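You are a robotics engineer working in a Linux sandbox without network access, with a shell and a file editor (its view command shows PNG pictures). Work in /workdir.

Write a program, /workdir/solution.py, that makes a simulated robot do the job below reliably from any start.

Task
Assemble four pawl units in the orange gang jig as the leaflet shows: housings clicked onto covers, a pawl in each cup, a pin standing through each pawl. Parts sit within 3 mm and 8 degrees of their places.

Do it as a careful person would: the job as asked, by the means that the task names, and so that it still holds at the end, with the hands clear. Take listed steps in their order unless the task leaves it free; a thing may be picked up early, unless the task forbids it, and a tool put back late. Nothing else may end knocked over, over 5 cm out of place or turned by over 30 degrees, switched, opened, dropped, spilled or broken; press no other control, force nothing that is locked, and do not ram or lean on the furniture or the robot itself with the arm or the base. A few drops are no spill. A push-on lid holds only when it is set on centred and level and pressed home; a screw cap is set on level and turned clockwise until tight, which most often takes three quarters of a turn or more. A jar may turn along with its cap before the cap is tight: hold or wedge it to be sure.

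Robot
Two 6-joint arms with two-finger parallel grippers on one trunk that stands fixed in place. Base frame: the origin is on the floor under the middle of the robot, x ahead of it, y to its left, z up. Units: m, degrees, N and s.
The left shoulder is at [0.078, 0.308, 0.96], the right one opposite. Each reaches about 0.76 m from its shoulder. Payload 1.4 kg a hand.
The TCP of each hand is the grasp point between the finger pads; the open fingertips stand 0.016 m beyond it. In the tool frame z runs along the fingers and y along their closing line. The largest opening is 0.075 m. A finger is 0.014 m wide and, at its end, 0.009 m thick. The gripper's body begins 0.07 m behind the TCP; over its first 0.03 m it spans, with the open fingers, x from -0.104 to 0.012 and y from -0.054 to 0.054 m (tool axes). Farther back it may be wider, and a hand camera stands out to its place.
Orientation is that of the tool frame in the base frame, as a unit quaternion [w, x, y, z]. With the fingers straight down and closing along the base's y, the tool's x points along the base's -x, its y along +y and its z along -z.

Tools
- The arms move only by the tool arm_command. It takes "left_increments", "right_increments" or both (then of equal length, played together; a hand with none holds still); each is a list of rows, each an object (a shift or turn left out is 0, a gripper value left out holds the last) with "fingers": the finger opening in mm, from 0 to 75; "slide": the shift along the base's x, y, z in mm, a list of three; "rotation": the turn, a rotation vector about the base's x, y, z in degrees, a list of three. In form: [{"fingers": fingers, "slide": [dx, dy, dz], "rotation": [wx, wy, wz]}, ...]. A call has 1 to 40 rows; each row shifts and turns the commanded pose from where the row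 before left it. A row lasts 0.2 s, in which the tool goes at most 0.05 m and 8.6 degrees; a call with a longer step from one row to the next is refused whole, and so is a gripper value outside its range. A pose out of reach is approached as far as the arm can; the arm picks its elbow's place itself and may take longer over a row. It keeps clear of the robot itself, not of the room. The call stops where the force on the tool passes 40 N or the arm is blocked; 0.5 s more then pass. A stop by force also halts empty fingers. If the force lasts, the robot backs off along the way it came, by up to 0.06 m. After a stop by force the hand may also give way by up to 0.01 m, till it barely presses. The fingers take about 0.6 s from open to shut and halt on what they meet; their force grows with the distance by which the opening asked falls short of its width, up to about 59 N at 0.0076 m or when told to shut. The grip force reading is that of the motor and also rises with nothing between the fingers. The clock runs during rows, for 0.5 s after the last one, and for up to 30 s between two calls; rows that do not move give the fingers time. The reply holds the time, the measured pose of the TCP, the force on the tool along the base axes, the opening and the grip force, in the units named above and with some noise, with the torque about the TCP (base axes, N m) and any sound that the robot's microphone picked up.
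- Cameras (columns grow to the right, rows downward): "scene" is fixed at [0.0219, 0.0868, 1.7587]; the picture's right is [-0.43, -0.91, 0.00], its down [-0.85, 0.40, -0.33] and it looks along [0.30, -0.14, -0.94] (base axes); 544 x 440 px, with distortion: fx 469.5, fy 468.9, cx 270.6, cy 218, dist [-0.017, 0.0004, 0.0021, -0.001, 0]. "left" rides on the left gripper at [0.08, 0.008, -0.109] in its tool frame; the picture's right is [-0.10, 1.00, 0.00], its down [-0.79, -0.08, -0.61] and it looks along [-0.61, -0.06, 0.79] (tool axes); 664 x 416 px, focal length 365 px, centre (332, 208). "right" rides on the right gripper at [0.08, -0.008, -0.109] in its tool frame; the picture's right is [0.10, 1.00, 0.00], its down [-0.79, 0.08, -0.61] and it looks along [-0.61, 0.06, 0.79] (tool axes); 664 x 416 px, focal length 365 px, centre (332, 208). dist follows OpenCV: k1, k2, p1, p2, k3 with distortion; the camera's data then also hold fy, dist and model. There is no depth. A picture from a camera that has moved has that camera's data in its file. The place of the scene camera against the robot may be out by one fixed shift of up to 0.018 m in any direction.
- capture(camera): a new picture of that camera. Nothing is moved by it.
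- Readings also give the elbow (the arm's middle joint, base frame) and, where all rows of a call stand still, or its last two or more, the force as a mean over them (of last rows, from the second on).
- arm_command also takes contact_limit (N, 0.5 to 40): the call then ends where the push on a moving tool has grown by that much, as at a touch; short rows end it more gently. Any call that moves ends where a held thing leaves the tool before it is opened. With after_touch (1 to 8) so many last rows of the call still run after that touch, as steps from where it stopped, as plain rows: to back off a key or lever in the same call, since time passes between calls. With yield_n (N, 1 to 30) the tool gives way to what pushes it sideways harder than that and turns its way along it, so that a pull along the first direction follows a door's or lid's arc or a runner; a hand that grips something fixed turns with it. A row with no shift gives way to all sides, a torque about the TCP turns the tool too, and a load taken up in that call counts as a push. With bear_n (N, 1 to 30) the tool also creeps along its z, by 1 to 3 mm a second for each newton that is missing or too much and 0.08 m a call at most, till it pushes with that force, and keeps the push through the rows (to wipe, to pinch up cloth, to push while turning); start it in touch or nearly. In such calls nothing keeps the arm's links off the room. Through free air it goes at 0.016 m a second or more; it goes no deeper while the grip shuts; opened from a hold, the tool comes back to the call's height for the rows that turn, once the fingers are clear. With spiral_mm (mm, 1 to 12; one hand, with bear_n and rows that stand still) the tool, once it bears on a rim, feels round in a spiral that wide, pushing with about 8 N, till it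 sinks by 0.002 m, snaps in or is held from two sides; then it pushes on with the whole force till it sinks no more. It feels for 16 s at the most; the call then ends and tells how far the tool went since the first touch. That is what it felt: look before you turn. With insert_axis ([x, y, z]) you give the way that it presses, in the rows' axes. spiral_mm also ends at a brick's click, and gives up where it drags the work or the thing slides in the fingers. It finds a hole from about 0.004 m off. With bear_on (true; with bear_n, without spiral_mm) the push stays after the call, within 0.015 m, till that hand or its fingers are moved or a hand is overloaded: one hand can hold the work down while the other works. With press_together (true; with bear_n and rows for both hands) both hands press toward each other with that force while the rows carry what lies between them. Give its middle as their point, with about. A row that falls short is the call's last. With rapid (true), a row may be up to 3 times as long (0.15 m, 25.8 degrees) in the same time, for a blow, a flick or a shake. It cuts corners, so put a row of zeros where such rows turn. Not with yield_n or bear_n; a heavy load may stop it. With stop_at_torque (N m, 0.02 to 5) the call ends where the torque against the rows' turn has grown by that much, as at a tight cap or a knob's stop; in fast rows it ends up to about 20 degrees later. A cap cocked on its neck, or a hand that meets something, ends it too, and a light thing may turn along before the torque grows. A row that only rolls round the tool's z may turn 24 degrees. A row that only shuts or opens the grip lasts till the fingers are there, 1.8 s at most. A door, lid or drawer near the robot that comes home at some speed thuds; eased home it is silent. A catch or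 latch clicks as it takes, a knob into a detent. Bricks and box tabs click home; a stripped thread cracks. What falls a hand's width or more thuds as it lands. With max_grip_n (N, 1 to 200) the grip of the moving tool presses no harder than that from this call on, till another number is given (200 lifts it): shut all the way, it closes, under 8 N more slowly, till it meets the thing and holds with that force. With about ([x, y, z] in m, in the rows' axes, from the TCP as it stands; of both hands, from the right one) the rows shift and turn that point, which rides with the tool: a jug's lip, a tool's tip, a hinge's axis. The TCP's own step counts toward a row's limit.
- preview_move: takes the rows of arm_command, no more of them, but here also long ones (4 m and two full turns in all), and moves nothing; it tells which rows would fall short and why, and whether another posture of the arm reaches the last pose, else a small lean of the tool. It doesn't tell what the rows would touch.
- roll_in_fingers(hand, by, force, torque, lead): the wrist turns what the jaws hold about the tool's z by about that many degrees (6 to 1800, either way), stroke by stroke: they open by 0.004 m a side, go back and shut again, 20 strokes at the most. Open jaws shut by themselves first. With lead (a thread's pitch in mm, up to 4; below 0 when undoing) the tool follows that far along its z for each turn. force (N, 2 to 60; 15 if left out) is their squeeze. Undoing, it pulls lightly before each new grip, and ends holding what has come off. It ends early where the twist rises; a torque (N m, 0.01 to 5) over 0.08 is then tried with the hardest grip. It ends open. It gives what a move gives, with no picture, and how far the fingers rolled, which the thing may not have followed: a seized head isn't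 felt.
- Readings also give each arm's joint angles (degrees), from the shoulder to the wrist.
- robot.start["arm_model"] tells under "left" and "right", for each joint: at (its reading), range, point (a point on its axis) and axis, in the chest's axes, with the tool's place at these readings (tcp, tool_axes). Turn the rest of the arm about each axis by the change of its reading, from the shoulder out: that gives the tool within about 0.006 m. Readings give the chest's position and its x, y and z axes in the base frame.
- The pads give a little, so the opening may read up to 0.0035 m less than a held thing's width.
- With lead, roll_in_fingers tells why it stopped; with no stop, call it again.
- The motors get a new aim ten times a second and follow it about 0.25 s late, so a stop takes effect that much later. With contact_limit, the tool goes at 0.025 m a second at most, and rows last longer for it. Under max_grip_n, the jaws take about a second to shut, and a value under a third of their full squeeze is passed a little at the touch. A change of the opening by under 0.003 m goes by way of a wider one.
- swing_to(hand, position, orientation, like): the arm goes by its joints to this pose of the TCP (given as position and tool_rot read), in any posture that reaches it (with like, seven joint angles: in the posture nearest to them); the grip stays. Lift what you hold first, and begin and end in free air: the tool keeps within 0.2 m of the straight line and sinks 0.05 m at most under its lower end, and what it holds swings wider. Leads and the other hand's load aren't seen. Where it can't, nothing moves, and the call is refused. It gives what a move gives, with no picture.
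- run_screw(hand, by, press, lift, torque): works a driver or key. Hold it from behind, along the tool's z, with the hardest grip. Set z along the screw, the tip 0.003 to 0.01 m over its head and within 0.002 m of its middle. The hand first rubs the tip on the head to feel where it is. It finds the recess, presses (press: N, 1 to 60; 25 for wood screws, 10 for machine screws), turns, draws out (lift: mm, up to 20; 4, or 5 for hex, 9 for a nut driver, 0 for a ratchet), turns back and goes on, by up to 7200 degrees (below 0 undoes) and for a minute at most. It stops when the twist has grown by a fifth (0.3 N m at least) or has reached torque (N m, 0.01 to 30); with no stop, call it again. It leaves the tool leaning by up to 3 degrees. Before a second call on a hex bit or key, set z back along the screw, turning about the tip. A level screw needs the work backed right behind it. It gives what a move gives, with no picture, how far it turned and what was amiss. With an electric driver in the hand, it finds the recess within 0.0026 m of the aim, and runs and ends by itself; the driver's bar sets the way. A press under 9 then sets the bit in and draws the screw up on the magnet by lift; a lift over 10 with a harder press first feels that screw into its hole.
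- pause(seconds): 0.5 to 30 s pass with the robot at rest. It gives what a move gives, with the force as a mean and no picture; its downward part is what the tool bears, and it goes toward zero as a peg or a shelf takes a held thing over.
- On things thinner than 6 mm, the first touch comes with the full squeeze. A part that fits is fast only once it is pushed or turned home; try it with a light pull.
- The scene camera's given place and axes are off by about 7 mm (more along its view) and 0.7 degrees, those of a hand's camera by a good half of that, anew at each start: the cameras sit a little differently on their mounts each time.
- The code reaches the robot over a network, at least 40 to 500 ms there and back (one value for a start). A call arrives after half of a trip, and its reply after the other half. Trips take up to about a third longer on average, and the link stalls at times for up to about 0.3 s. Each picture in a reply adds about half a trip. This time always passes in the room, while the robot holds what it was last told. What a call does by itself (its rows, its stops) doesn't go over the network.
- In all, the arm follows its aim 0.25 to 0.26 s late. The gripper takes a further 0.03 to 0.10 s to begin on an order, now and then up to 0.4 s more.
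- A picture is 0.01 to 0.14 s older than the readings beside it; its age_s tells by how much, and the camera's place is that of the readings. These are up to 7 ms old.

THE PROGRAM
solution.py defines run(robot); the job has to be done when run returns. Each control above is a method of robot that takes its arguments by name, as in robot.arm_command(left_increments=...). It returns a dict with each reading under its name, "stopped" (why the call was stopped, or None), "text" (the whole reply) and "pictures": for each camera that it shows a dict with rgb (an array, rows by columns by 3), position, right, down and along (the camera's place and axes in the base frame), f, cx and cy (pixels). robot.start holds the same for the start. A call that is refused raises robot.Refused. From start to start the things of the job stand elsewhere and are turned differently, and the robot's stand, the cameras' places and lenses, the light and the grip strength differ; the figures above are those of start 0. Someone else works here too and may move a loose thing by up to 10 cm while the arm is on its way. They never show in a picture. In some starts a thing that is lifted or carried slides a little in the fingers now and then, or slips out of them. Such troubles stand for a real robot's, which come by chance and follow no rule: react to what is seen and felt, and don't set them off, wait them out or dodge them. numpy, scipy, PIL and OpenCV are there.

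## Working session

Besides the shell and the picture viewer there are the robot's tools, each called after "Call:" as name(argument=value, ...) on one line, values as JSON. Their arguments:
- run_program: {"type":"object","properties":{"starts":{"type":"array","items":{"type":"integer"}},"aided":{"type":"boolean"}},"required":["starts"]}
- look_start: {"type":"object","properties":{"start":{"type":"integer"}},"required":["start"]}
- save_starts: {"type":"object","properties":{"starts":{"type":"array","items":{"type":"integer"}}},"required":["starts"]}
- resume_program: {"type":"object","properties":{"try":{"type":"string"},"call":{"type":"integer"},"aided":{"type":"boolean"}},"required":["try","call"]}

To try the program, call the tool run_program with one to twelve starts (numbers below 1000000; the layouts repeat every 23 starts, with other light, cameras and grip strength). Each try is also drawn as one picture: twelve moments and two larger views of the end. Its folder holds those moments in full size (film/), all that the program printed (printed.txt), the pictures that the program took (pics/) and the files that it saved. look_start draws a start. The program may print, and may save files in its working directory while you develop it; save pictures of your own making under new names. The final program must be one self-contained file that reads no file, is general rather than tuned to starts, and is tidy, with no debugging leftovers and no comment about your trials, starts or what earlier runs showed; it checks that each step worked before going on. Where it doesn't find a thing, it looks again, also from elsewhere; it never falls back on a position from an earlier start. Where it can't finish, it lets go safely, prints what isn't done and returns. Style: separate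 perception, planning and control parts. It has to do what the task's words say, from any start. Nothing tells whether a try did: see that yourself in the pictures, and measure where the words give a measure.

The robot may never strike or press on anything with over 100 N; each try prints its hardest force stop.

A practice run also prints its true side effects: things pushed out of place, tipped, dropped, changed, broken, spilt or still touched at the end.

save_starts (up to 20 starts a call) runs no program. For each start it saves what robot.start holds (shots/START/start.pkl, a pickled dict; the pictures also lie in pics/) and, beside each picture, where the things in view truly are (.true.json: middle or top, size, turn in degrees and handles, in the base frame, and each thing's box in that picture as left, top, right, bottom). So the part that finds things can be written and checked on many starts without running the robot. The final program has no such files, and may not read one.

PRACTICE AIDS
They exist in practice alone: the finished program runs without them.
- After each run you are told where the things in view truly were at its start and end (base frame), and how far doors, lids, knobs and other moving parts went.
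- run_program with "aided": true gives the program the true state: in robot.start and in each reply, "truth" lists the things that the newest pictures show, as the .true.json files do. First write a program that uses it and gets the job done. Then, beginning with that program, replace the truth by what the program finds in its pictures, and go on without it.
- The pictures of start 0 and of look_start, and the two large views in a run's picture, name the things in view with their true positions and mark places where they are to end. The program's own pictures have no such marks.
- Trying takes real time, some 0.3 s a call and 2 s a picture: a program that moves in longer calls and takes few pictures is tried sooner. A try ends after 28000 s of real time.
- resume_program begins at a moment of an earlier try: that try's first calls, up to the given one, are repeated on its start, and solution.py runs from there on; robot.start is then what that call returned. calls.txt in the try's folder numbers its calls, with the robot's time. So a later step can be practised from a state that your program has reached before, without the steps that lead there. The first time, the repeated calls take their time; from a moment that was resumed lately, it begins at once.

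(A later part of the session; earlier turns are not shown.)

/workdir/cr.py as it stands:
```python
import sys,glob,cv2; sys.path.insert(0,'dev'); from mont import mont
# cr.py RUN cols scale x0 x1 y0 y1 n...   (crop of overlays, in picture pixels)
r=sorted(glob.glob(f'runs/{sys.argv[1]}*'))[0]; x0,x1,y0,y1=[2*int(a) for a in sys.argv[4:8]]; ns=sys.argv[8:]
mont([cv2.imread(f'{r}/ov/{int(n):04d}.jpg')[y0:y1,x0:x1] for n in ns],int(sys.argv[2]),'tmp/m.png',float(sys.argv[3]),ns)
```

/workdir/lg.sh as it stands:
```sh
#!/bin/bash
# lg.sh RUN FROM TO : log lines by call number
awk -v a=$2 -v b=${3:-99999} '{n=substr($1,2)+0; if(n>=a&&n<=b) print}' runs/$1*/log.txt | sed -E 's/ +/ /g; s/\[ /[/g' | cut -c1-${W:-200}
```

```bash
cd /workdir; W=190 ./lg.sh 024 314 | grep -v "look\|move \|creep" | head -120
```

```text
[323 534s] SEARCHED pawl [587. 151. 10.] ['[592. 213.1 15.9] yaw -50.1 tilt 0.4', '[592. 125.2 15.6] yaw 29.8 tilt 0.1', '[592.1 169.2 15.7] yaw -10.0 tilt 0.2']
[330 558s] SEARCHED pawl [587. 231. 10.] ['[592.1 257.3 15.9] yaw -90.0 tilt 0.6']
[330 558s] GRIP pawl [592.1 125.3 15.5] yaw 29.9 tilt 0.1 left True w 8 tip [-0.1 -0. 6.7] goal [359.4 -61.8 48.8] yaw 0.1 tilt 0.1 lean 16 16
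[341 592s] GRIPPED w 6.8 [-0.2 -0. 1.6 -0.1 0.1 0.3]
[343 594s] PICKED pawl w 6.8 inhand [0. 0.3 1.8 1. 0.6 -3.5]
[355 609s] DOWN [-0.2 0.7 -0.1] yaw -0.1 tilt 0.8 inhand [-2.1 -0. 21.8] w 6.8
[360 623s] EXAMINED pawl 3 [0.3 0.2 -0.4] yaw 0.6 tilt 1.2 [0.96 190.61] [0 0 0 0]
[360 623s] TRUE hub pawl [365. 37. 51.] 1.0 0 [46. 56.]
[360 623s] GRIP pawl [591.9 169.5 15.6] yaw -10.0 tilt 0.2 left True w 8 tip [0.1 0.1 5.7] goal [463.7 38.4 48.9] yaw -0.1 tilt 0.2 lean 8 8
[370 650s] GRIPPED w 6.4 [0.6 0. 0. 0. 0. -0.2]
[372 652s] PICKED pawl w 6.4 inhand [0.6 0. -0. 0.2 -0.2 -1. ]
[415 696s] DOWN [0.1 0.6 -0.2] yaw -0.8 tilt 0.3 inhand [-1.4 0. 23. ] w 6.5
[420 708s] EXAMINED pawl 1 [0.2 -0.6 -0.6] yaw -0.3 tilt 0.4 [0.89 227.51] [0 0 0 0]
[420 708s] TRUE hub pawl [469. 37. 52.] -3.0 0 [47. 57.]
[420 708s] GRIP pawl [591.8 213.5 15.7] yaw -50.1 tilt 0.4 left True w 8 tip [-0.1 -0.1 6.7] goal [359.4 -61.6 49. ] yaw 0.2 tilt 0.2 lean 16 16
[439 737s] GRIPPED w 6.9 [-1.3 -0. -1.1 -0. -0.6 -0. ]
[441 739s] PICKED pawl w 6.9 inhand [-2.5 -1.1 -1.9 -5.6 1.5 -19.9]
[453 758s] DOWN [0.7 -0.5 -0.2] yaw -0.5 tilt 1.0 inhand [3.6 -0.1 25.6] w 6.9
[455 762s] LOSE pawl [355.19 199.97 5.07]
[461 779s] SEARCHED pawl [355. 200. 5.] []
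[461 779s] GRIP pawl [591.8 257.6 15.9] yaw -90.2 tilt 0.4 left True w 8 tip [0. 0. 5.7] goal [359.4 -61.5 48.2] yaw 0.2 tilt 0.2 lean 0 0
[476 807s] TROUBLE the fingers closed to 0.0 mm on a pawl
[482 821s] GRIP pawl [592.1 257.6 15.7] yaw -95.3 tilt 0.4 left True w 8 tip [-0.1 -0.1 6.7] goal [359.4 -61.5 49. ] yaw 0.2 tilt 0.2 lean 16 16
[491 841s] GRIPPED w 7.0 [1.4 0. 2.9 0. 0. 0.1]
[493 843s] PICKED pawl w 7.0 inhand [1.2 -0.1 2.7 -0.1 0.2 -0.6]
[506 859s] DOWN [0.9 -0.6 0.5] yaw -0.2 tilt 0.3 inhand [0.5 0. 21. ] w 7.0
[508 863s] LOSE pawl [354.82 259.73 5.8 ]
[514 880s] SEARCHED pawl [355. 260. 6.] []
[521 897s] SEARCHED pawl [355. 260. 6.] ['[355.9 260.4 0. ] yaw -149.7 tilt 0.5', '[356.8 200.8 0.1] yaw 179.2 tilt 0.4']
[521 897s] GRIP pawl [356.8 200.8 0.1] yaw 179.2 tilt 0.4 left True w 8 tip [0. 0. 5.7] goal [359.4 -61.5 48.2] yaw 0.2 tilt 0.3 lean 0 0
[529 917s] GRIPPED w 6.9 [0.5 0. 1.1 0. -0.1 0. ]
[531 919s] PICKED pawl w 6.9 inhand [0.4 -0. 1. 0. 0.2 -1.6]
[551 948s] DOWN [-0.3 1.1 0.4] yaw 0.3 tilt 1.0 inhand [-0.5 -0. 22. ] w 6.9
[556 960s] EXAMINED pawl 2 [-0.3 0.3 -0.7] yaw 1.4 tilt 0.6 [0.81 213.43] [0 0 0 0]
[556 960s] TRUE hub pawl [364. -63. 51.] 1.0 0 [46. 56.]
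[556 960s] GRIP pawl [355.8 260.4 0.1] yaw -149.9 tilt 0.6 left True w 8 tip [-0. -0.1 5.7] goal [463.4 -61.6 48.1] yaw -0.3 tilt 0.3 lean 7 8
[574 984s] GRIPPED w 6.5 [-0.8 0. 0.3 0.1 0.3 -0.3]
[576 987s] PICKED pawl w 6.5 inhand [-0.7 -0.1 0.4 -0.4 0.5 2.3]
[601 1018s] DOWN [-0.3 0.9 0.4] yaw -0.1 tilt 2.6 inhand [-1.3 -0.6 22.3] w 6.6
[607 1035s] EXAMINED pawl 0 [-0.7 0.1 -0.4] yaw -0.2 tilt 0.4 [0.96 225.55] [0 0 0 0]
[607 1035s] TRUE hub pawl [467. -64. 51.] 2.0 0 [46. 56.]
[607 1035s] GRIP pin [590.9 -182.7 7.4] yaw -0.1 tilt 0.2 right True w 5 tip [0.1 0.5 20. ] goal [359.4 38.1 41.1] yaw -104.9 tilt 0.3 lean 8 8
[615 1054s] GRIPPED w 3.5 [0.3 -0. 2.3 0. -0.4 0.2]
[617 1056s] PICKED pin w 3.5 inhand [-2.6 0. 2.7 0.4 17.6 0.3]
[672 1108s] DOWN [193.7 192.5 10.4] yaw 90.0 tilt 18.7 inhand [-11.2 0.3 32.7] w 3.5
[695 1145s] DOWN [1. 0.1 -1.1] yaw -0.3 tilt 0.1 inhand [-11.2 0.2 32.8] w 3.5
[729 1176s] DOWN [-1.8 2.8 5.9] yaw -0.4 tilt 1.5 inhand [-11.2 0.1 32.9] w 3.5
[763 1208s] DOWN [-0.9 0.7 2.3] yaw 1.8 tilt 3.2 inhand [-11.3 0.1 32.9] w 3.5
[768 1222s] EXAMINED pin 3 [-0.1 0.4 0.1] yaw 0.2 tilt 1.4 [0.68 74.82] [0 0 0 0]
[768 1222s] TRUE pivot pin [362. 33. 51.] 157.0 68 [44. 59.]
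[768 1222s] GRIP pin [590.9 -226.5 7.3] yaw -0.1 tilt 0.6 right True w 5 tip [0.1 0.5 20. ] goal [359.3 -61.4 41.2] yaw -104.8 tilt 0.3 lean 7 8
[803 1266s] GRIPPED w 4.0 [0.7 -0. -2.6 0. -0.1 0.2]
[805 1269s] PICKED pin w 4.0 inhand [1.2 0.1 -2.3 0.5 -0.8 0.3]
[863 1321s] DOWN [82.5 214.5 10.9] yaw 104.7 tilt 1.1 inhand [-3.6 0.6 39.8] w 4.0
[884 1354s] DOWN [0.2 -0.1 0. ] yaw 0.1 tilt 0.9 inhand [-4.2 0.7 39.7] w 4.0
[895 1364s] DOWN [-1. -5.4 0.1] yaw 0.1 tilt 9.9 inhand [-9.1 0.8 38.7] w 4.0
[900 1378s] EXAMINED pin 2 [0.1 -0. -0.3] yaw -0.1 tilt 0.5 [0.84 76.47] [0 0 0 0]
[900 1378s] TRUE pivot pin [363. -63. 53.] 165.0 0 [40. 65.]
[900 1378s] GRIP pin [590.9 -270.4 7.3] yaw -0.1 tilt 0.7 right True w 5 tip [0.1 0.5 20. ] goal [462.3 -62.3 40.8] yaw -133.0 tilt 0.2 lean 7 8
[910 1397s] GRIPPED w 3.3 [-0.4 -0. 2.7 0. 0. 0. ]
[912 1399s] PICKED pin w 3.3 inhand [-2.7 -0. 3.5 -0.1 17.1 0. ]
[964 1447s] DOWN [108.1 167.5 8.5] yaw 117.9 tilt 17.8 inhand [-10.4 -0.1 31.9] w 3.3
[1058 1533s] DOWN [60.3 89.2 11.9] yaw 118.1 tilt 18.1 inhand [-10.5 -0. 31.8] w 3.3
[1084 1571s] DOWN [0.7 -0.1 -0. ] yaw 0.2 tilt 0.6 inhand [-10.6 -0. 32.2] w 3.3
[1108 1594s] DOWN [-0.2 1. 1. ] yaw 0.1 tilt 2.0 inhand [-10.6 -0.2 32.5] w 3.3
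[1113 1608s] EXAMINED pin 0 [-0.4 0.6 0.1] yaw -0.1 tilt 2.0 [0.79 74.18] [0 0 0 0]
[1113 1608s] TRUE pivot pin [469. -67. 57.] 153.0 30 [44. 69.]
[1113 1608s] GRIP pin [591.1 -314.2 7.4] yaw -0.1 tilt 0.6 right True w 5 tip [0.8 0.8 20.2] goal [463.6 40.1 41.9] yaw -32.3 tilt 0.2 lean 15 16
[1125 1626s] GRIPPED w 3.4 [0.6 -0. 0.8 -0.1 0.2 -0.2]
[1127 1629s] PICKED pin w 3.4 inhand [0.6 0. 0.8 0.3 -0.2 -0.4]
[1178 1676s] DOWN [263.8 -205.5 9.3] yaw 32.0 tilt 0.7 inhand [6.6 0.1 35.5] w 3.4
[1233 1733s] DOWN [0.1 -0.2 -0.4] yaw 0.1 tilt 0.5 inhand [7.2 0. 35.2] w 3.4
[1254 1753s] DOWN [-0.2 -0.2 0.6] yaw -0.2 tilt 1.0 inhand [6.4 0.3 33.9] w 3.4
[1259 1760s] EXAMINED pin 1 [-0.1 -0.1 -0.3] yaw -0.6 tilt 1.8 [0.77 112.17] [0 0 0 0]
[1259 1760s] TRUE pivot pin [468. 37. 54.] -122.0 2 [42. 67.]
[1260 1768s] housing [387.5 22.1 54.3] z0 37.18 yaw -2.9 tilt 0.3 
[1260 1768s] housing [387.4 -78.2 54.4] z0 37.21 yaw 0.4 tilt 0.3 
[1260 1768s] housing [491.3 21.8 55.3] z0 38.12 yaw -2.0 tilt 0.2 
[1260 1768s] housing [491.4 -78.4 53.9] z0 36.72 yaw 0.6 tilt 0.2 
[1260 1768s] jig [436.6 -28.1 25.5] z0 0.2 yaw -0.0 tilt 0.2 
[1260 1768s] strip [591.8 191.9 9.7] z0 -0.3 yaw 0.0 tilt 0.1 
[1260 1768s] rack [591.1 -248.2 7.7] z0 -0.72 yaw -0.1 tilt 0.1 
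[1260 1768s] leaflet [789.4 -4.9 133.5] z0 0.0 yaw 12.0 tilt 0.0 
[1260 1768s] pawl [363.2 42.2 50.6] z0 45.88 yaw 0.5 tilt 3.2 
[1260 1768s] pawl [465.7 39.5 51.6] z0 46.83 yaw -2.4 tilt 1.1 
[1260 1768s] pawl [361.4 -61.3 50.8] z0 46.1 yaw 0.3 tilt 1.3 
[1260 1768s] pawl [464.4 -60.8 50.2] z0 45.38 yaw 1.0 tilt 0.6 
[1260 1768s] pin [360.5 41.1 54. ] z0 41.48 yaw -2.8 tilt 1.3 
[1260 1768s] pin [359.7 -61.4 53.3] z0 40.8 yaw 0.2 tilt 0.7 
[1260 1768s] pin [462.7 -60.8 54.1] z0 41.6 yaw -1.1 tilt 2.0 
[1260 1768s] pin [463.9 39.2 54.2] z0 41.73 yaw -2.5 tilt 1.8 
```

View /workdir/runs/024_start12/film.png

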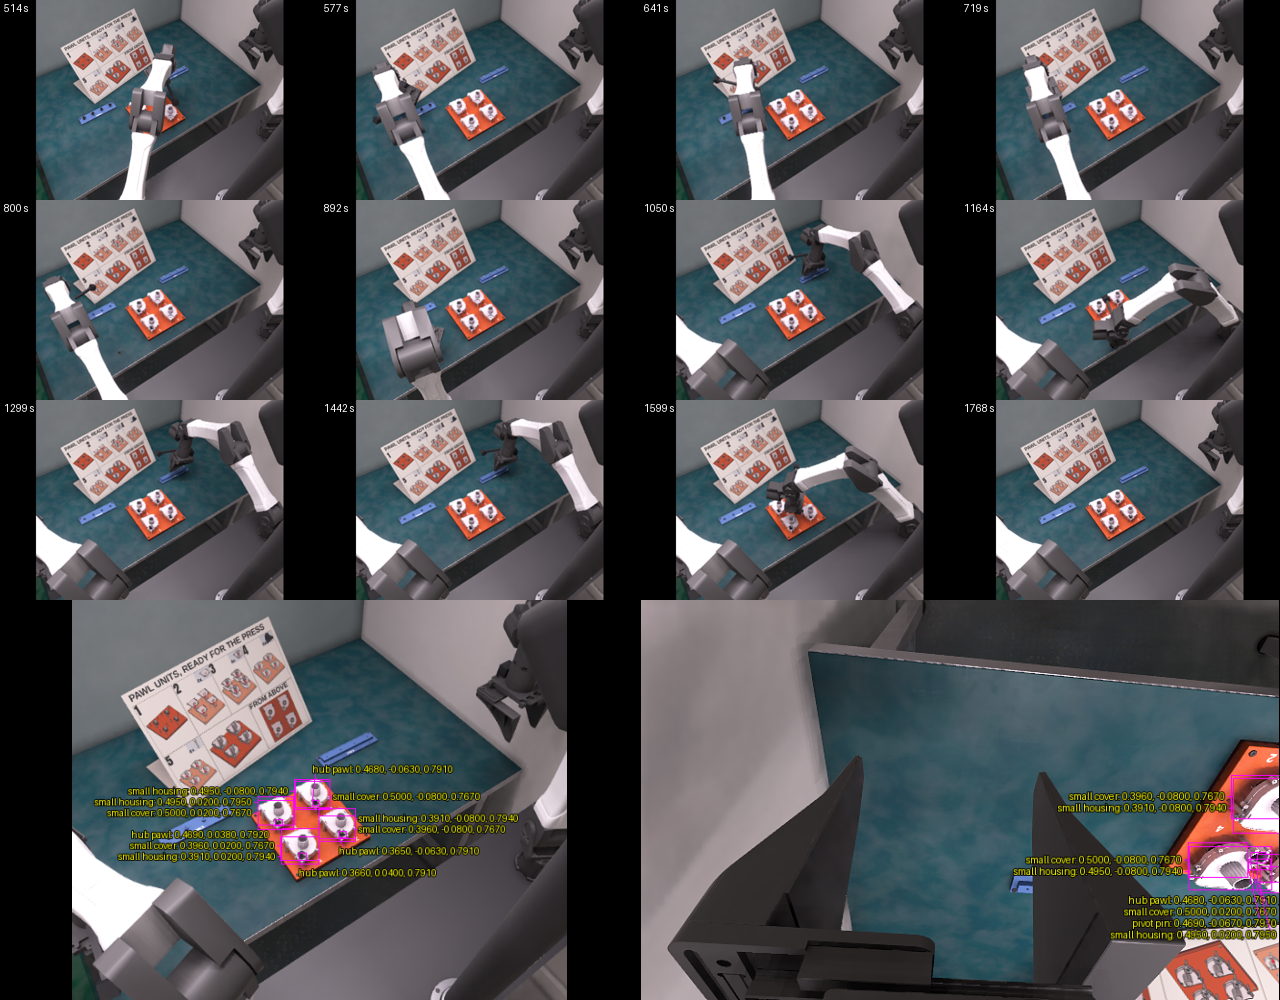

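```bash
cd /workdir && W=150 ./lg.sh 024 333 343 | cut -c1-150; W=150 ./lg.sh 024 465 493; W=150 ./lg.sh 024 608 618;  W=150 ./lg.sh 024 790 806
```

```text
[333 583s] move l [588.6 121.9 70.9] by 15.3 err [0.67 0.84 -0. ] rot [0.23 -0.42 -0.33] F [4.1, -2.0, -0.2] w 44.6
[334 583s] look left 0.2s shift [0.96 0.2 ] han0.05/716 jig0.90/117 str0.90/594 paw0.88/124 paw0.74/123 paw0.86/122
[335 586s] move l [588.6 121.9 48.9] by 21.1 err [-0.46 0.1 2.12] rot [0.09 0.14 0.08] F [2.1, 0.4, 0.3] w 15.7
[336 586s] look left 0.3s shift [0.25 0.07] han0.48/757 jig0.88/30 str0.93/582 paw0.87/112 paw0.76/112 paw0.88/134
[337 588s] move l [588.6 121.9 40.4] by 10.5 err [0.05 -0.2 1.93] rot [0.01 0.01 -0.16] F [0.3, -0.5, -0.7] w 15.7
[338 588s] look left 0.4s shift [0.34 0.14] han0.44/757 str0.92/593 paw0.86/119 paw0.72/118 paw0.91/141
[339 590s] creep True n 1 from [0.2 0.2 3.5] to [-0.4 0.3 -0.2]
[340 590s] look left 0.2s shift [0.13 0.18] han0.41/757 str0.92/606 paw0.85/113 paw0.61/103 paw0.91/144
[341 592s] GRIPPED w 6.8 [-0.2 -0. 1.6 -0.1 0.1 0.3]
[342 594s] move l [588.4 122.7 69.2] by 32.0 err [-0.34 0.16 -1.31] rot [0.21 0.45 0. ] F [0.8, -0.8, -1.0] w 6.8
[343 594s] look left 0.3s shift [0.45 0.13] paw0.86/54 jig0.93/18 str0.89/540 paw0.90/126 paw0.89/123
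[343 594s] PICKED pawl w 6.8 inhand [0. 0.3 1.8 1. 0.6 -3.5]
[465 794s] look left 0.2s shift [1.77 0.07] han0.00/724 str0.88/447 paw0.86/111
[466 797s] move l [591.7 257.5 48.8] by 27.6 err [0.4 0.22 -2.37] rot [0.05 0.35 0.02] F [-3.4, 1.3, -0.7] w 14.9
[467 797s] look left 0.2s shift [1.48 0.21] han0.69/757 str0.88/445 paw0.87/94
[468 799s] move l [591.7 257.5 40.3] by 7.4 err [3.51 0.12 2.68] rot [0.06 -0.56 0.07] F [3.3, 0.3, 0.4] w 15.0
[469 799s] look left 0.2s shift [0.68 0.17] han0.67/757 str0.89/457 paw0.90/84
[474 805s] creep False n 5 from [3.9 0.1 4.7] to [-1.7 -0.1 0.6]
[475 805s] look left 0.2s shift [1.84 0.19] han0.64/757 str0.86/471 paw0.79/86
[476 807s] TROUBLE the fingers closed to 0.0 mm on a pawl
[478 811s] move l [593.2 257.2 85.3] by 40.0 err [2.77 0.01 3.9 ] rot [0.05 -0.8 0.02] F [-0.8, -0.4, -0.4] w 5.9
[479 817s] move l [578.6 249.4 86.5] by 19.2 err [-0.54 0.74 -2.42] rot [0.34 -0.18 0.5 ] F [-2.0, -0.2, -0.5] w 75.0
[480 817s] look left 0.2s shift [1.48 0.24] han0.87/712 str0.88/932 paw0.94/111
[481 821s] move l [587. 241.9 86.5] by 10.8 err [-0.55 -0.78 2.21] rot [0.02 0.35 -0.32] F [-3.9, 1.4, -0.6] w 75.0
[482 821s] look left 0.3s shift [1.18 0.22] han0.77/709 str0.92/481 paw0.93/101
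[482 821s] GRIP pawl [592.1 257.6 15.7] yaw -95.3 tilt 0.4 left True w 8 tip [-0.1 -0.1 6.7] goal [359.4 -61.5 49. ] yaw 0.2 tilt 0.2 lean 16 16
[483 832s] move l [588.9 261.1 71.1] by 27.9 err [-0.74 1. -0.98] rot [0.02 -0.11 0.03] F [-1.3, -0.1, -1.2] w 15.9
[484 832s] look left 0.4s shift [1.21 0.09] han0.83/757 hou0.83/84 jig0.65/306 str0.89/600 paw0.91/113
[485 834s] move l [588.8 261.2 49.1] by 22.0 err [-1.66 0.08 -1.77] rot [-0. 0.32 -0.23] F [1.7, 0.3, 0.1] w 15.9
[486 834s] look left 0.3s shift [0.4 0.09] han0.79/757 jig0.64/234 str0.92/495 paw0.96/115
[487 837s] move l [588.8 261.2 40.7] by 7.0 err [-0.16 0.01 -0.04] rot [-0.02 0.08 0.02] F [7.0, -0.1, 0.2] w 15.9
[488 837s] look left 0.3s shift [0.27 0.11] han0.75/757 jig0.72/186 str0.92/497 paw0.96/92
[489 839s] creep True n 1 from [-0. 0. 1.2] to [-0.3 -0. -0.2]
[490 839s] look left 0.3s shift [0.09 0.09] han0.74/757 jig0.77/168 str0.92/479 paw0.95/97
[491 841s] GRIPPED w 7.0 [1.4 0. 2.9 0. 0. 0.1]
[492 843s] move l [587.6 261.3 67.7] by 32.0 err [-1.05 0.08 -1.11] rot [0. 0. 0.01] F [-0.7, -0.5, -1.3] w 7.0
[493 843s] look left 0.3s shift [0.87 0.05] paw0.96/60 hou0.86/84 jig0.65/315 str0.84/649
[493 843s] PICKED pawl w 7.0 inhand [1.2 -0.1 2.7 -0.1 0.2 -0.6]
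[608 1045s] move r [590.3 -184.5 90. ] by 155.2 err [-0.37 -0.74 3.25] rot [-0.19 -0.41 -0.13] F [-0.4, 0.5, -0.1] w 74.8
[609 1047s] move r [590.3 -184.5 76.6] by 16.7 err [0.03 0.63 -3.6 ] rot [0.22 0.29 -0.03] F [9.0, 1.1, -0.4] w 41.2
[610 1047s] look right 0.4s shift [1.28 0.18] han0.11/679 hou0.87/166 jig0.88/377 rac0.89/838 pin0.62/59 pin0.58/56 pin0.65/55
[611 1050s] move r [590.5 -184.2 54.6] by 17.5 err [1.2 0.84 2.49] rot [0.29 -0.07 0.12] F [-0.8, -0.1, 0.6] w 13.1
[612 1050s] look right 0.3s shift [0.2 0.12] han0.54/728 hou0.91/141 jig0.82/388 rac0.87/575 pin0.56/60
[613 1052s] move r [590.6 -184.1 46. ] by 11.2 err [1.34 0.87 -2.12] rot [-0.33 0.12 -0.22] F [1.8, 0.4, 0.4] w 13.1
[614 1052s] look right 0.3s shift [0.27 0.12] han0.42/728 hou0.91/75 jig0.80/402 rac0.86/547 pin0.68/69
[615 1054s] GRIPPED w 3.5 [0.3 -0. 2.3 0. -0.4 0.2]
[616 1056s] move r [590.4 -183.1 74. ] by 32.0 err [-2.12 0.1 -4.09] rot [0.01 0.48 0.15] F [1.0, -0.2, -0.4] w 3.5
[617 1056s] look right 0.5s shift [0.65 0.19] pin0.92/26 hou0.89/160 jig0.85/382 rac0.90/561
[617 1056s] PICKED pin w 3.5 inhand [-2.6 0. 2.7 0.4 17.6 0.3]
[801 1264s] creep True n 18 from [0.6 -0.7 1.4] to [-0.9 0.2 -0. ]
[802 1264s] look right 0.1s shift [0.92 0.09] han0.43/725 rac0.84/990 pin0.60/65
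[803 1266s] GRIPPED w 4.0 [0.7 -0. -2.6 0. -0.1 0.2]
[804 1269s] move r [590.3 -227.4 78.6] by 32.0 err [-1.48 0.01 -1.88] rot [-0.01 -0.11 -0. ] F [3.1, 0.3, -0.4] w 4.0
[805 1269s] look right 0.3s shift [1.24 0.13] pin0.55/55 rac0.87/887
[805 1269s] PICKED pin w 4.0 inhand [1.2 0.1 -2.3 0.5 -0.8 0.3]
```

```bash
cd /workdir && ls runs/024_start12/ov | tr '\n' ' ' | sed 's/.jpg//g'; python3 cr.py 024 4 2.2 270 380 110 220 614 617 802 805 909 912 1124 1127
```

```text
0317 0319 0323 0326 0328 0330 0334 0336 0338 0340 0343 0347 0349 0355 0358 0360 0363 0365 0367 0369 0372 0376 0378 0384 0415 0418 0420 0423 0425 0427 0438 0441 0445 0447 0453 0457 0459 0461 0465 0467 0469 0475 0480 0482 0484 0486 0488 0490 0493 0497 0499 0506 0510 0512 0514 0516 0518 0521 0524 0526 0528 0531 0535 0537 0540 0544 0551 0554 0556 0559 0561 0563 0573 0576 0579 0581 0601 0604 0607 0610 0612 0614 0617 0626 0672 0674 0679 0681 0695 0709 0714 0729 0731 0739 0763 0766 0768 0771 0773 0775 0783 0802 0805 0817 0863 0865 0870 0872 0874 0884 0895 0898 0900 0903 0905 0907 0909 0912 0918 0964 0966 1012 1058 1060 1064 1066 1074 1084 1086 1088 1090 1108 1111 1113 1116 1118 1120 1124 1127 1132 1178 1180 1184 1186 1210 1233 1241 1254 1257 1259 
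```

```bash
cd /workdir && W=170 ./lg.sh 022 314 | grep " J " | head -48; for r in 018 019 020 021; do grep -c "contact_limit=" runs/${r}_start12/solution.py; done
```

```text
[316 523s] J [33.16 47.13 67.56 49.23 85.67 -10.15] [0.07 0.61 -0.2 0.15 -0.42 -0.14]
[317 524s] J zero cmd [0. 0. 0. 0. 0. 0.] got [0. 0. 0.01 -0.02 0. 0. ] tip [-0. 0. -0.1]
[318 525s] J zero cmd [0. 0. 0. 0. 0. 0.] got [0.01 -0.02 0.05 -0.04 0. 0.01] tip [-0.1 0. -0.12]
[319 526s] J zero cmd [0. 0. 0. 0. 0. 0.] got [0.01 -0.02 0.05 -0.04 0. 0.01] tip [-0.1 0. -0.12]
[320 527s] J zero cmd [0. 0. 0. 0. 0. 0.] got [0.01 -0.01 0.07 -0.06 0. 0.01] tip [-0.1 0. -0.21]
[321 528s] J 3 cmd [-0. 0.01 -0. 0.12 0. -0. ] got [0.03 -0.09 0.23 -0.17 -0.13 -0.1 ] tip [-0.56 -0.36 -0.38]
[322 528s] J 3 cmd [-0. -0.02 0.03 0.22 -0. -0. ] got [0.13 -0.08 0.71 -0.05 0.02 0. ] tip [-3.51 0.8 -2.75]
[323 529s] J 3 cmd [0.01 0. 0.01 0.35 0. 0.01] got [0.08 -0.13 0.53 0.05 -0.08 -0.03] tip [-3.04 0.25 -1.6 ]
[324 530s] J 3 cmd [0. -0. 0. 0.48 -0. 0. ] got [0.08 -0.13 0.53 0.05 -0.08 -0.03] tip [-3.04 0.25 -1.6 ]
[325 531s] J 3 cmd [-0. 0. -0.02 0.61 0. -0. ] got [0.11 -0.09 0.65 0.11 -0.12 -0.01] tip [-3.87 0.7 -2.45]
[326 532s] J 3 cmd [-0. -0.02 0.03 0.7 -0. -0. ] got [0.14 -0.1 0.61 0.05 -0.09 0.02] tip [-3.49 0.45 -2.17]
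[327 533s] J 3 cmd [-0. 0. -0.02 0.61 0. -0. ] got [0.1 -0.12 0.66 0.02 -0.1 -0.01] tip [-3.59 0.5 -2.28]
[328 534s] J 3 cmd [0. -0. 0. 0.48 -0. 0. ] got [0.05 -0.02 0.52 0.17 -0.14 -0.07] tip [-3.71 0.48 -2.41]
[329 535s] J 3 cmd [0.01 0. 0.01 0.35 0. 0.01] got [0.05 0.34 -0.11 0.45 -0.14 -0.06] tip [-2.58 -0.26 -2.41]
[330 536s] J 3 cmd [-0. -0.02 0.03 0.22 -0. -0. ] got [0.01 0.34 -0.11 0.45 -0.15 -0.1 ] tip [-2.6 -0.28 -2.41]
[331 537s] J 3 cmd [-0. 0.01 -0. 0.12 0. -0. ] got [0.18 0.34 -0.16 0.15 -0.03 0.06] tip [-1.5 -1.17 -2.13]
[332 538s] J 3 cmd [-0. 0. -0. 0. 0. 0.] got [0.16 0.55 -0.32 0.35 0.03 0.03] tip [-1.75 -0.85 -3.12]
[333 539s] J 3 cmd [0. -0.01 0. -0.12 -0. 0. ] got [0.16 0.54 -0.33 0.37 0.03 0.03] tip [-1.74 -0.86 -3.02]
[334 540s] J 3 cmd [0. 0.02 -0.03 -0.23 0. 0. ] got [0.15 0.37 0.86 -0.9 -0.04 0.04] tip [-2.22 -0.71 -6.84]
[335 540s] J 3 cmd [-0.01 -0. -0. -0.35 -0. -0. ] got [0.15 0.38 0.89 -0.94 -0.04 0.04] tip [-2.22 -0.71 -7.03]
[336 541s] J 3 cmd [-0. 0. 0. -0.48 0. -0. ] got [0.03 0.4 0.5 -0.69 -0.16 -0.06] tip [-1.4 -1.53 -5.43]
[337 542s] J 3 cmd [-0.01 -0. -0. -0.35 -0. -0. ] got [0.03 0.39 0.49 -0.67 -0.16 -0.06] tip [-1.39 -1.54 -5.34]
[338 543s] J 3 cmd [0. 0.02 -0.03 -0.23 0. 0. ] got [0.05 0.42 0.44 -0.65 -0.16 -0.04] tip [-1.27 -1.61 -5.31]
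[339 544s] J 3 cmd [0. -0.01 0. -0.12 -0. 0. ] got [0.05 0.42 0.44 -0.65 -0.16 -0.04] tip [-1.27 -1.61 -5.31]
[340 545s] J 3 cmd [-0. 0. -0. 0. 0. 0.] got [0.12 0.44 0.07 0.16 -0.12 0. ] tip [-2.7 -0.59 -4.1 ]
[341 546s] J 4 cmd [-0. 0. -0.01 0.01 0.12 -0. ] got [0.08 0.46 0.04 0.17 -0.13 -0.03] tip [-2.66 -0.63 -4.09]
[342 547s] J 4 cmd [-0. -0.01 0.01 -0.01 0.24 0. ] got [0.08 0.46 0.04 0.17 -0.13 -0.03] tip [-2.66 -0.63 -4.09]
[343 548s] J 4 cmd [-0. -0. -0. 0.01 0.36 -0. ] got [0.05 0.37 -0.05 0.14 -0.09 -0.06] tip [-1.92 -1.02 -2.97]
[344 549s] J 4 cmd [-0.01 0. -0.02 0.02 0.48 -0.01] got [0.06 0.38 -0.08 0.15 -0.09 -0.05] tip [-1.86 -1.06 -2.95]
[345 550s] J 4 cmd [-0.01 -0.01 0. -0. 0.6 -0. ] got [0.18 0.42 -0.1 0.08 0.3 0.01] tip [-1.09 -0.41 -3.11]
[346 550s] J 4 cmd [0. 0.01 -0.03 0.02 0.72 0. ] got [-0.02 0.39 -0.06 0.08 0.26 -0.07] tip [-1.25 -0.43 -3.04]
[347 552s] J 4 cmd [-0.01 -0.01 0. -0. 0.6 -0. ] got [0.03 0.46 -0.18 0.11 0.27 -0.02] tip [-0.97 -0.59 -3.08]
[348 552s] J 4 cmd [-0.01 0. -0.02 0.02 0.48 -0.01] got [0.08 0.39 0.16 -0.15 0.29 0.03] tip [-1.46 -0.24 -4.03]
[349 553s] J 4 cmd [-0. -0. -0. 0.01 0.36 -0. ] got [0.13 0.44 0.01 -0.04 0.28 -0.04] tip [-1.19 -0.37 -3.69]
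[350 554s] J 4 cmd [-0. -0.01 0.01 -0.01 0.24 0. ] got [-0.05 0.36 0.05 -0.09 -0.2 -0.03] tip [-1.77 -1.51 -3.28]
[351 555s] J 4 cmd [-0. 0. -0.01 0.01 0.12 -0. ] got [0.03 0.43 -0.03 -0.07 -0.06 0.03] tip [-1.5 -1.39 -3.42]
[352 556s] J 4 cmd [-0. 0. -0. 0. 0. 0.] got [0.06 0.46 -0.12 -0.02 -0.05 0.06] tip [-1.32 -1.49 -3.29]
[353 557s] J 4 cmd [0. -0. 0.01 -0.01 -0.12 0. ] got [0.06 0.46 -0.12 -0.02 -0.05 0.06] tip [-1.32 -1.49 -3.29]
[354 558s] J 4 cmd [0. 0.01 -0.01 0.01 -0.24 -0. ] got [0.01 0.41 0.01 -0.17 -0.56 -0.28] tip [-1.99 -2.61 -3.45]
[355 559s] J 4 cmd [0. 0. 0. -0.01 -0.36 0. ] got [0.06 0.38 0.26 -0.28 -0.57 -0.24] tip [-2.66 -2.21 -4.36]
[356 560s] J 4 cmd [0.01 -0. 0.02 -0.02 -0.48 0.01] got [0.18 0.36 0.25 -0.26 -0.56 -0.27] tip [-2.58 -2.17 -4.17]
[357 561s] J 4 cmd [0. 0. 0. -0.01 -0.36 0. ] got [0.13 0.36 0.33 -0.33 -0.55 -0.17] tip [-2.74 -2.13 -4.48]
[358 562s] J 4 cmd [0. 0.01 -0.01 0.01 -0.24 -0. ] got [0.15 0.48 0.19 -0.2 -0.57 -0.15] tip [-2.74 -2.17 -4.78]
[359 562s] J 4 cmd [0. -0. 0.01 -0.01 -0.12 0. ] got [0.05 0.34 0.38 -0.36 -0.57 -0.25] tip [-2.83 -2.11 -4.59]
[360 563s] J 4 cmd [-0. 0. -0. 0. 0. 0.] got [-0.06 0.48 0.17 -0.14 -0.49 -0.22] tip [-2.78 -2.01 -4.67]
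[361 565s] J 3 cmd [-0. 0.01 -0. 0.12 0. -0. ] got [0.04 0.49 0.36 -0.12 -0.51 -0.13] tip [-3.72 -1.45 -5.64]
[362 566s] J 3 cmd [-0. -0.02 0.03 0.22 -0. -0. ] got [0.05 0.5 0.33 -0.11 -0.51 -0.12] tip [-3.67 -1.49 -5.63]
[363 568s] J 3 cmd [0.01 0. 0.01 0.35 0. 0.01] got [0.04 0.48 0.34 -0.1 -0.51 -0.13] tip [-3.71 -1.46 -5.55]
0
0
0
0
```

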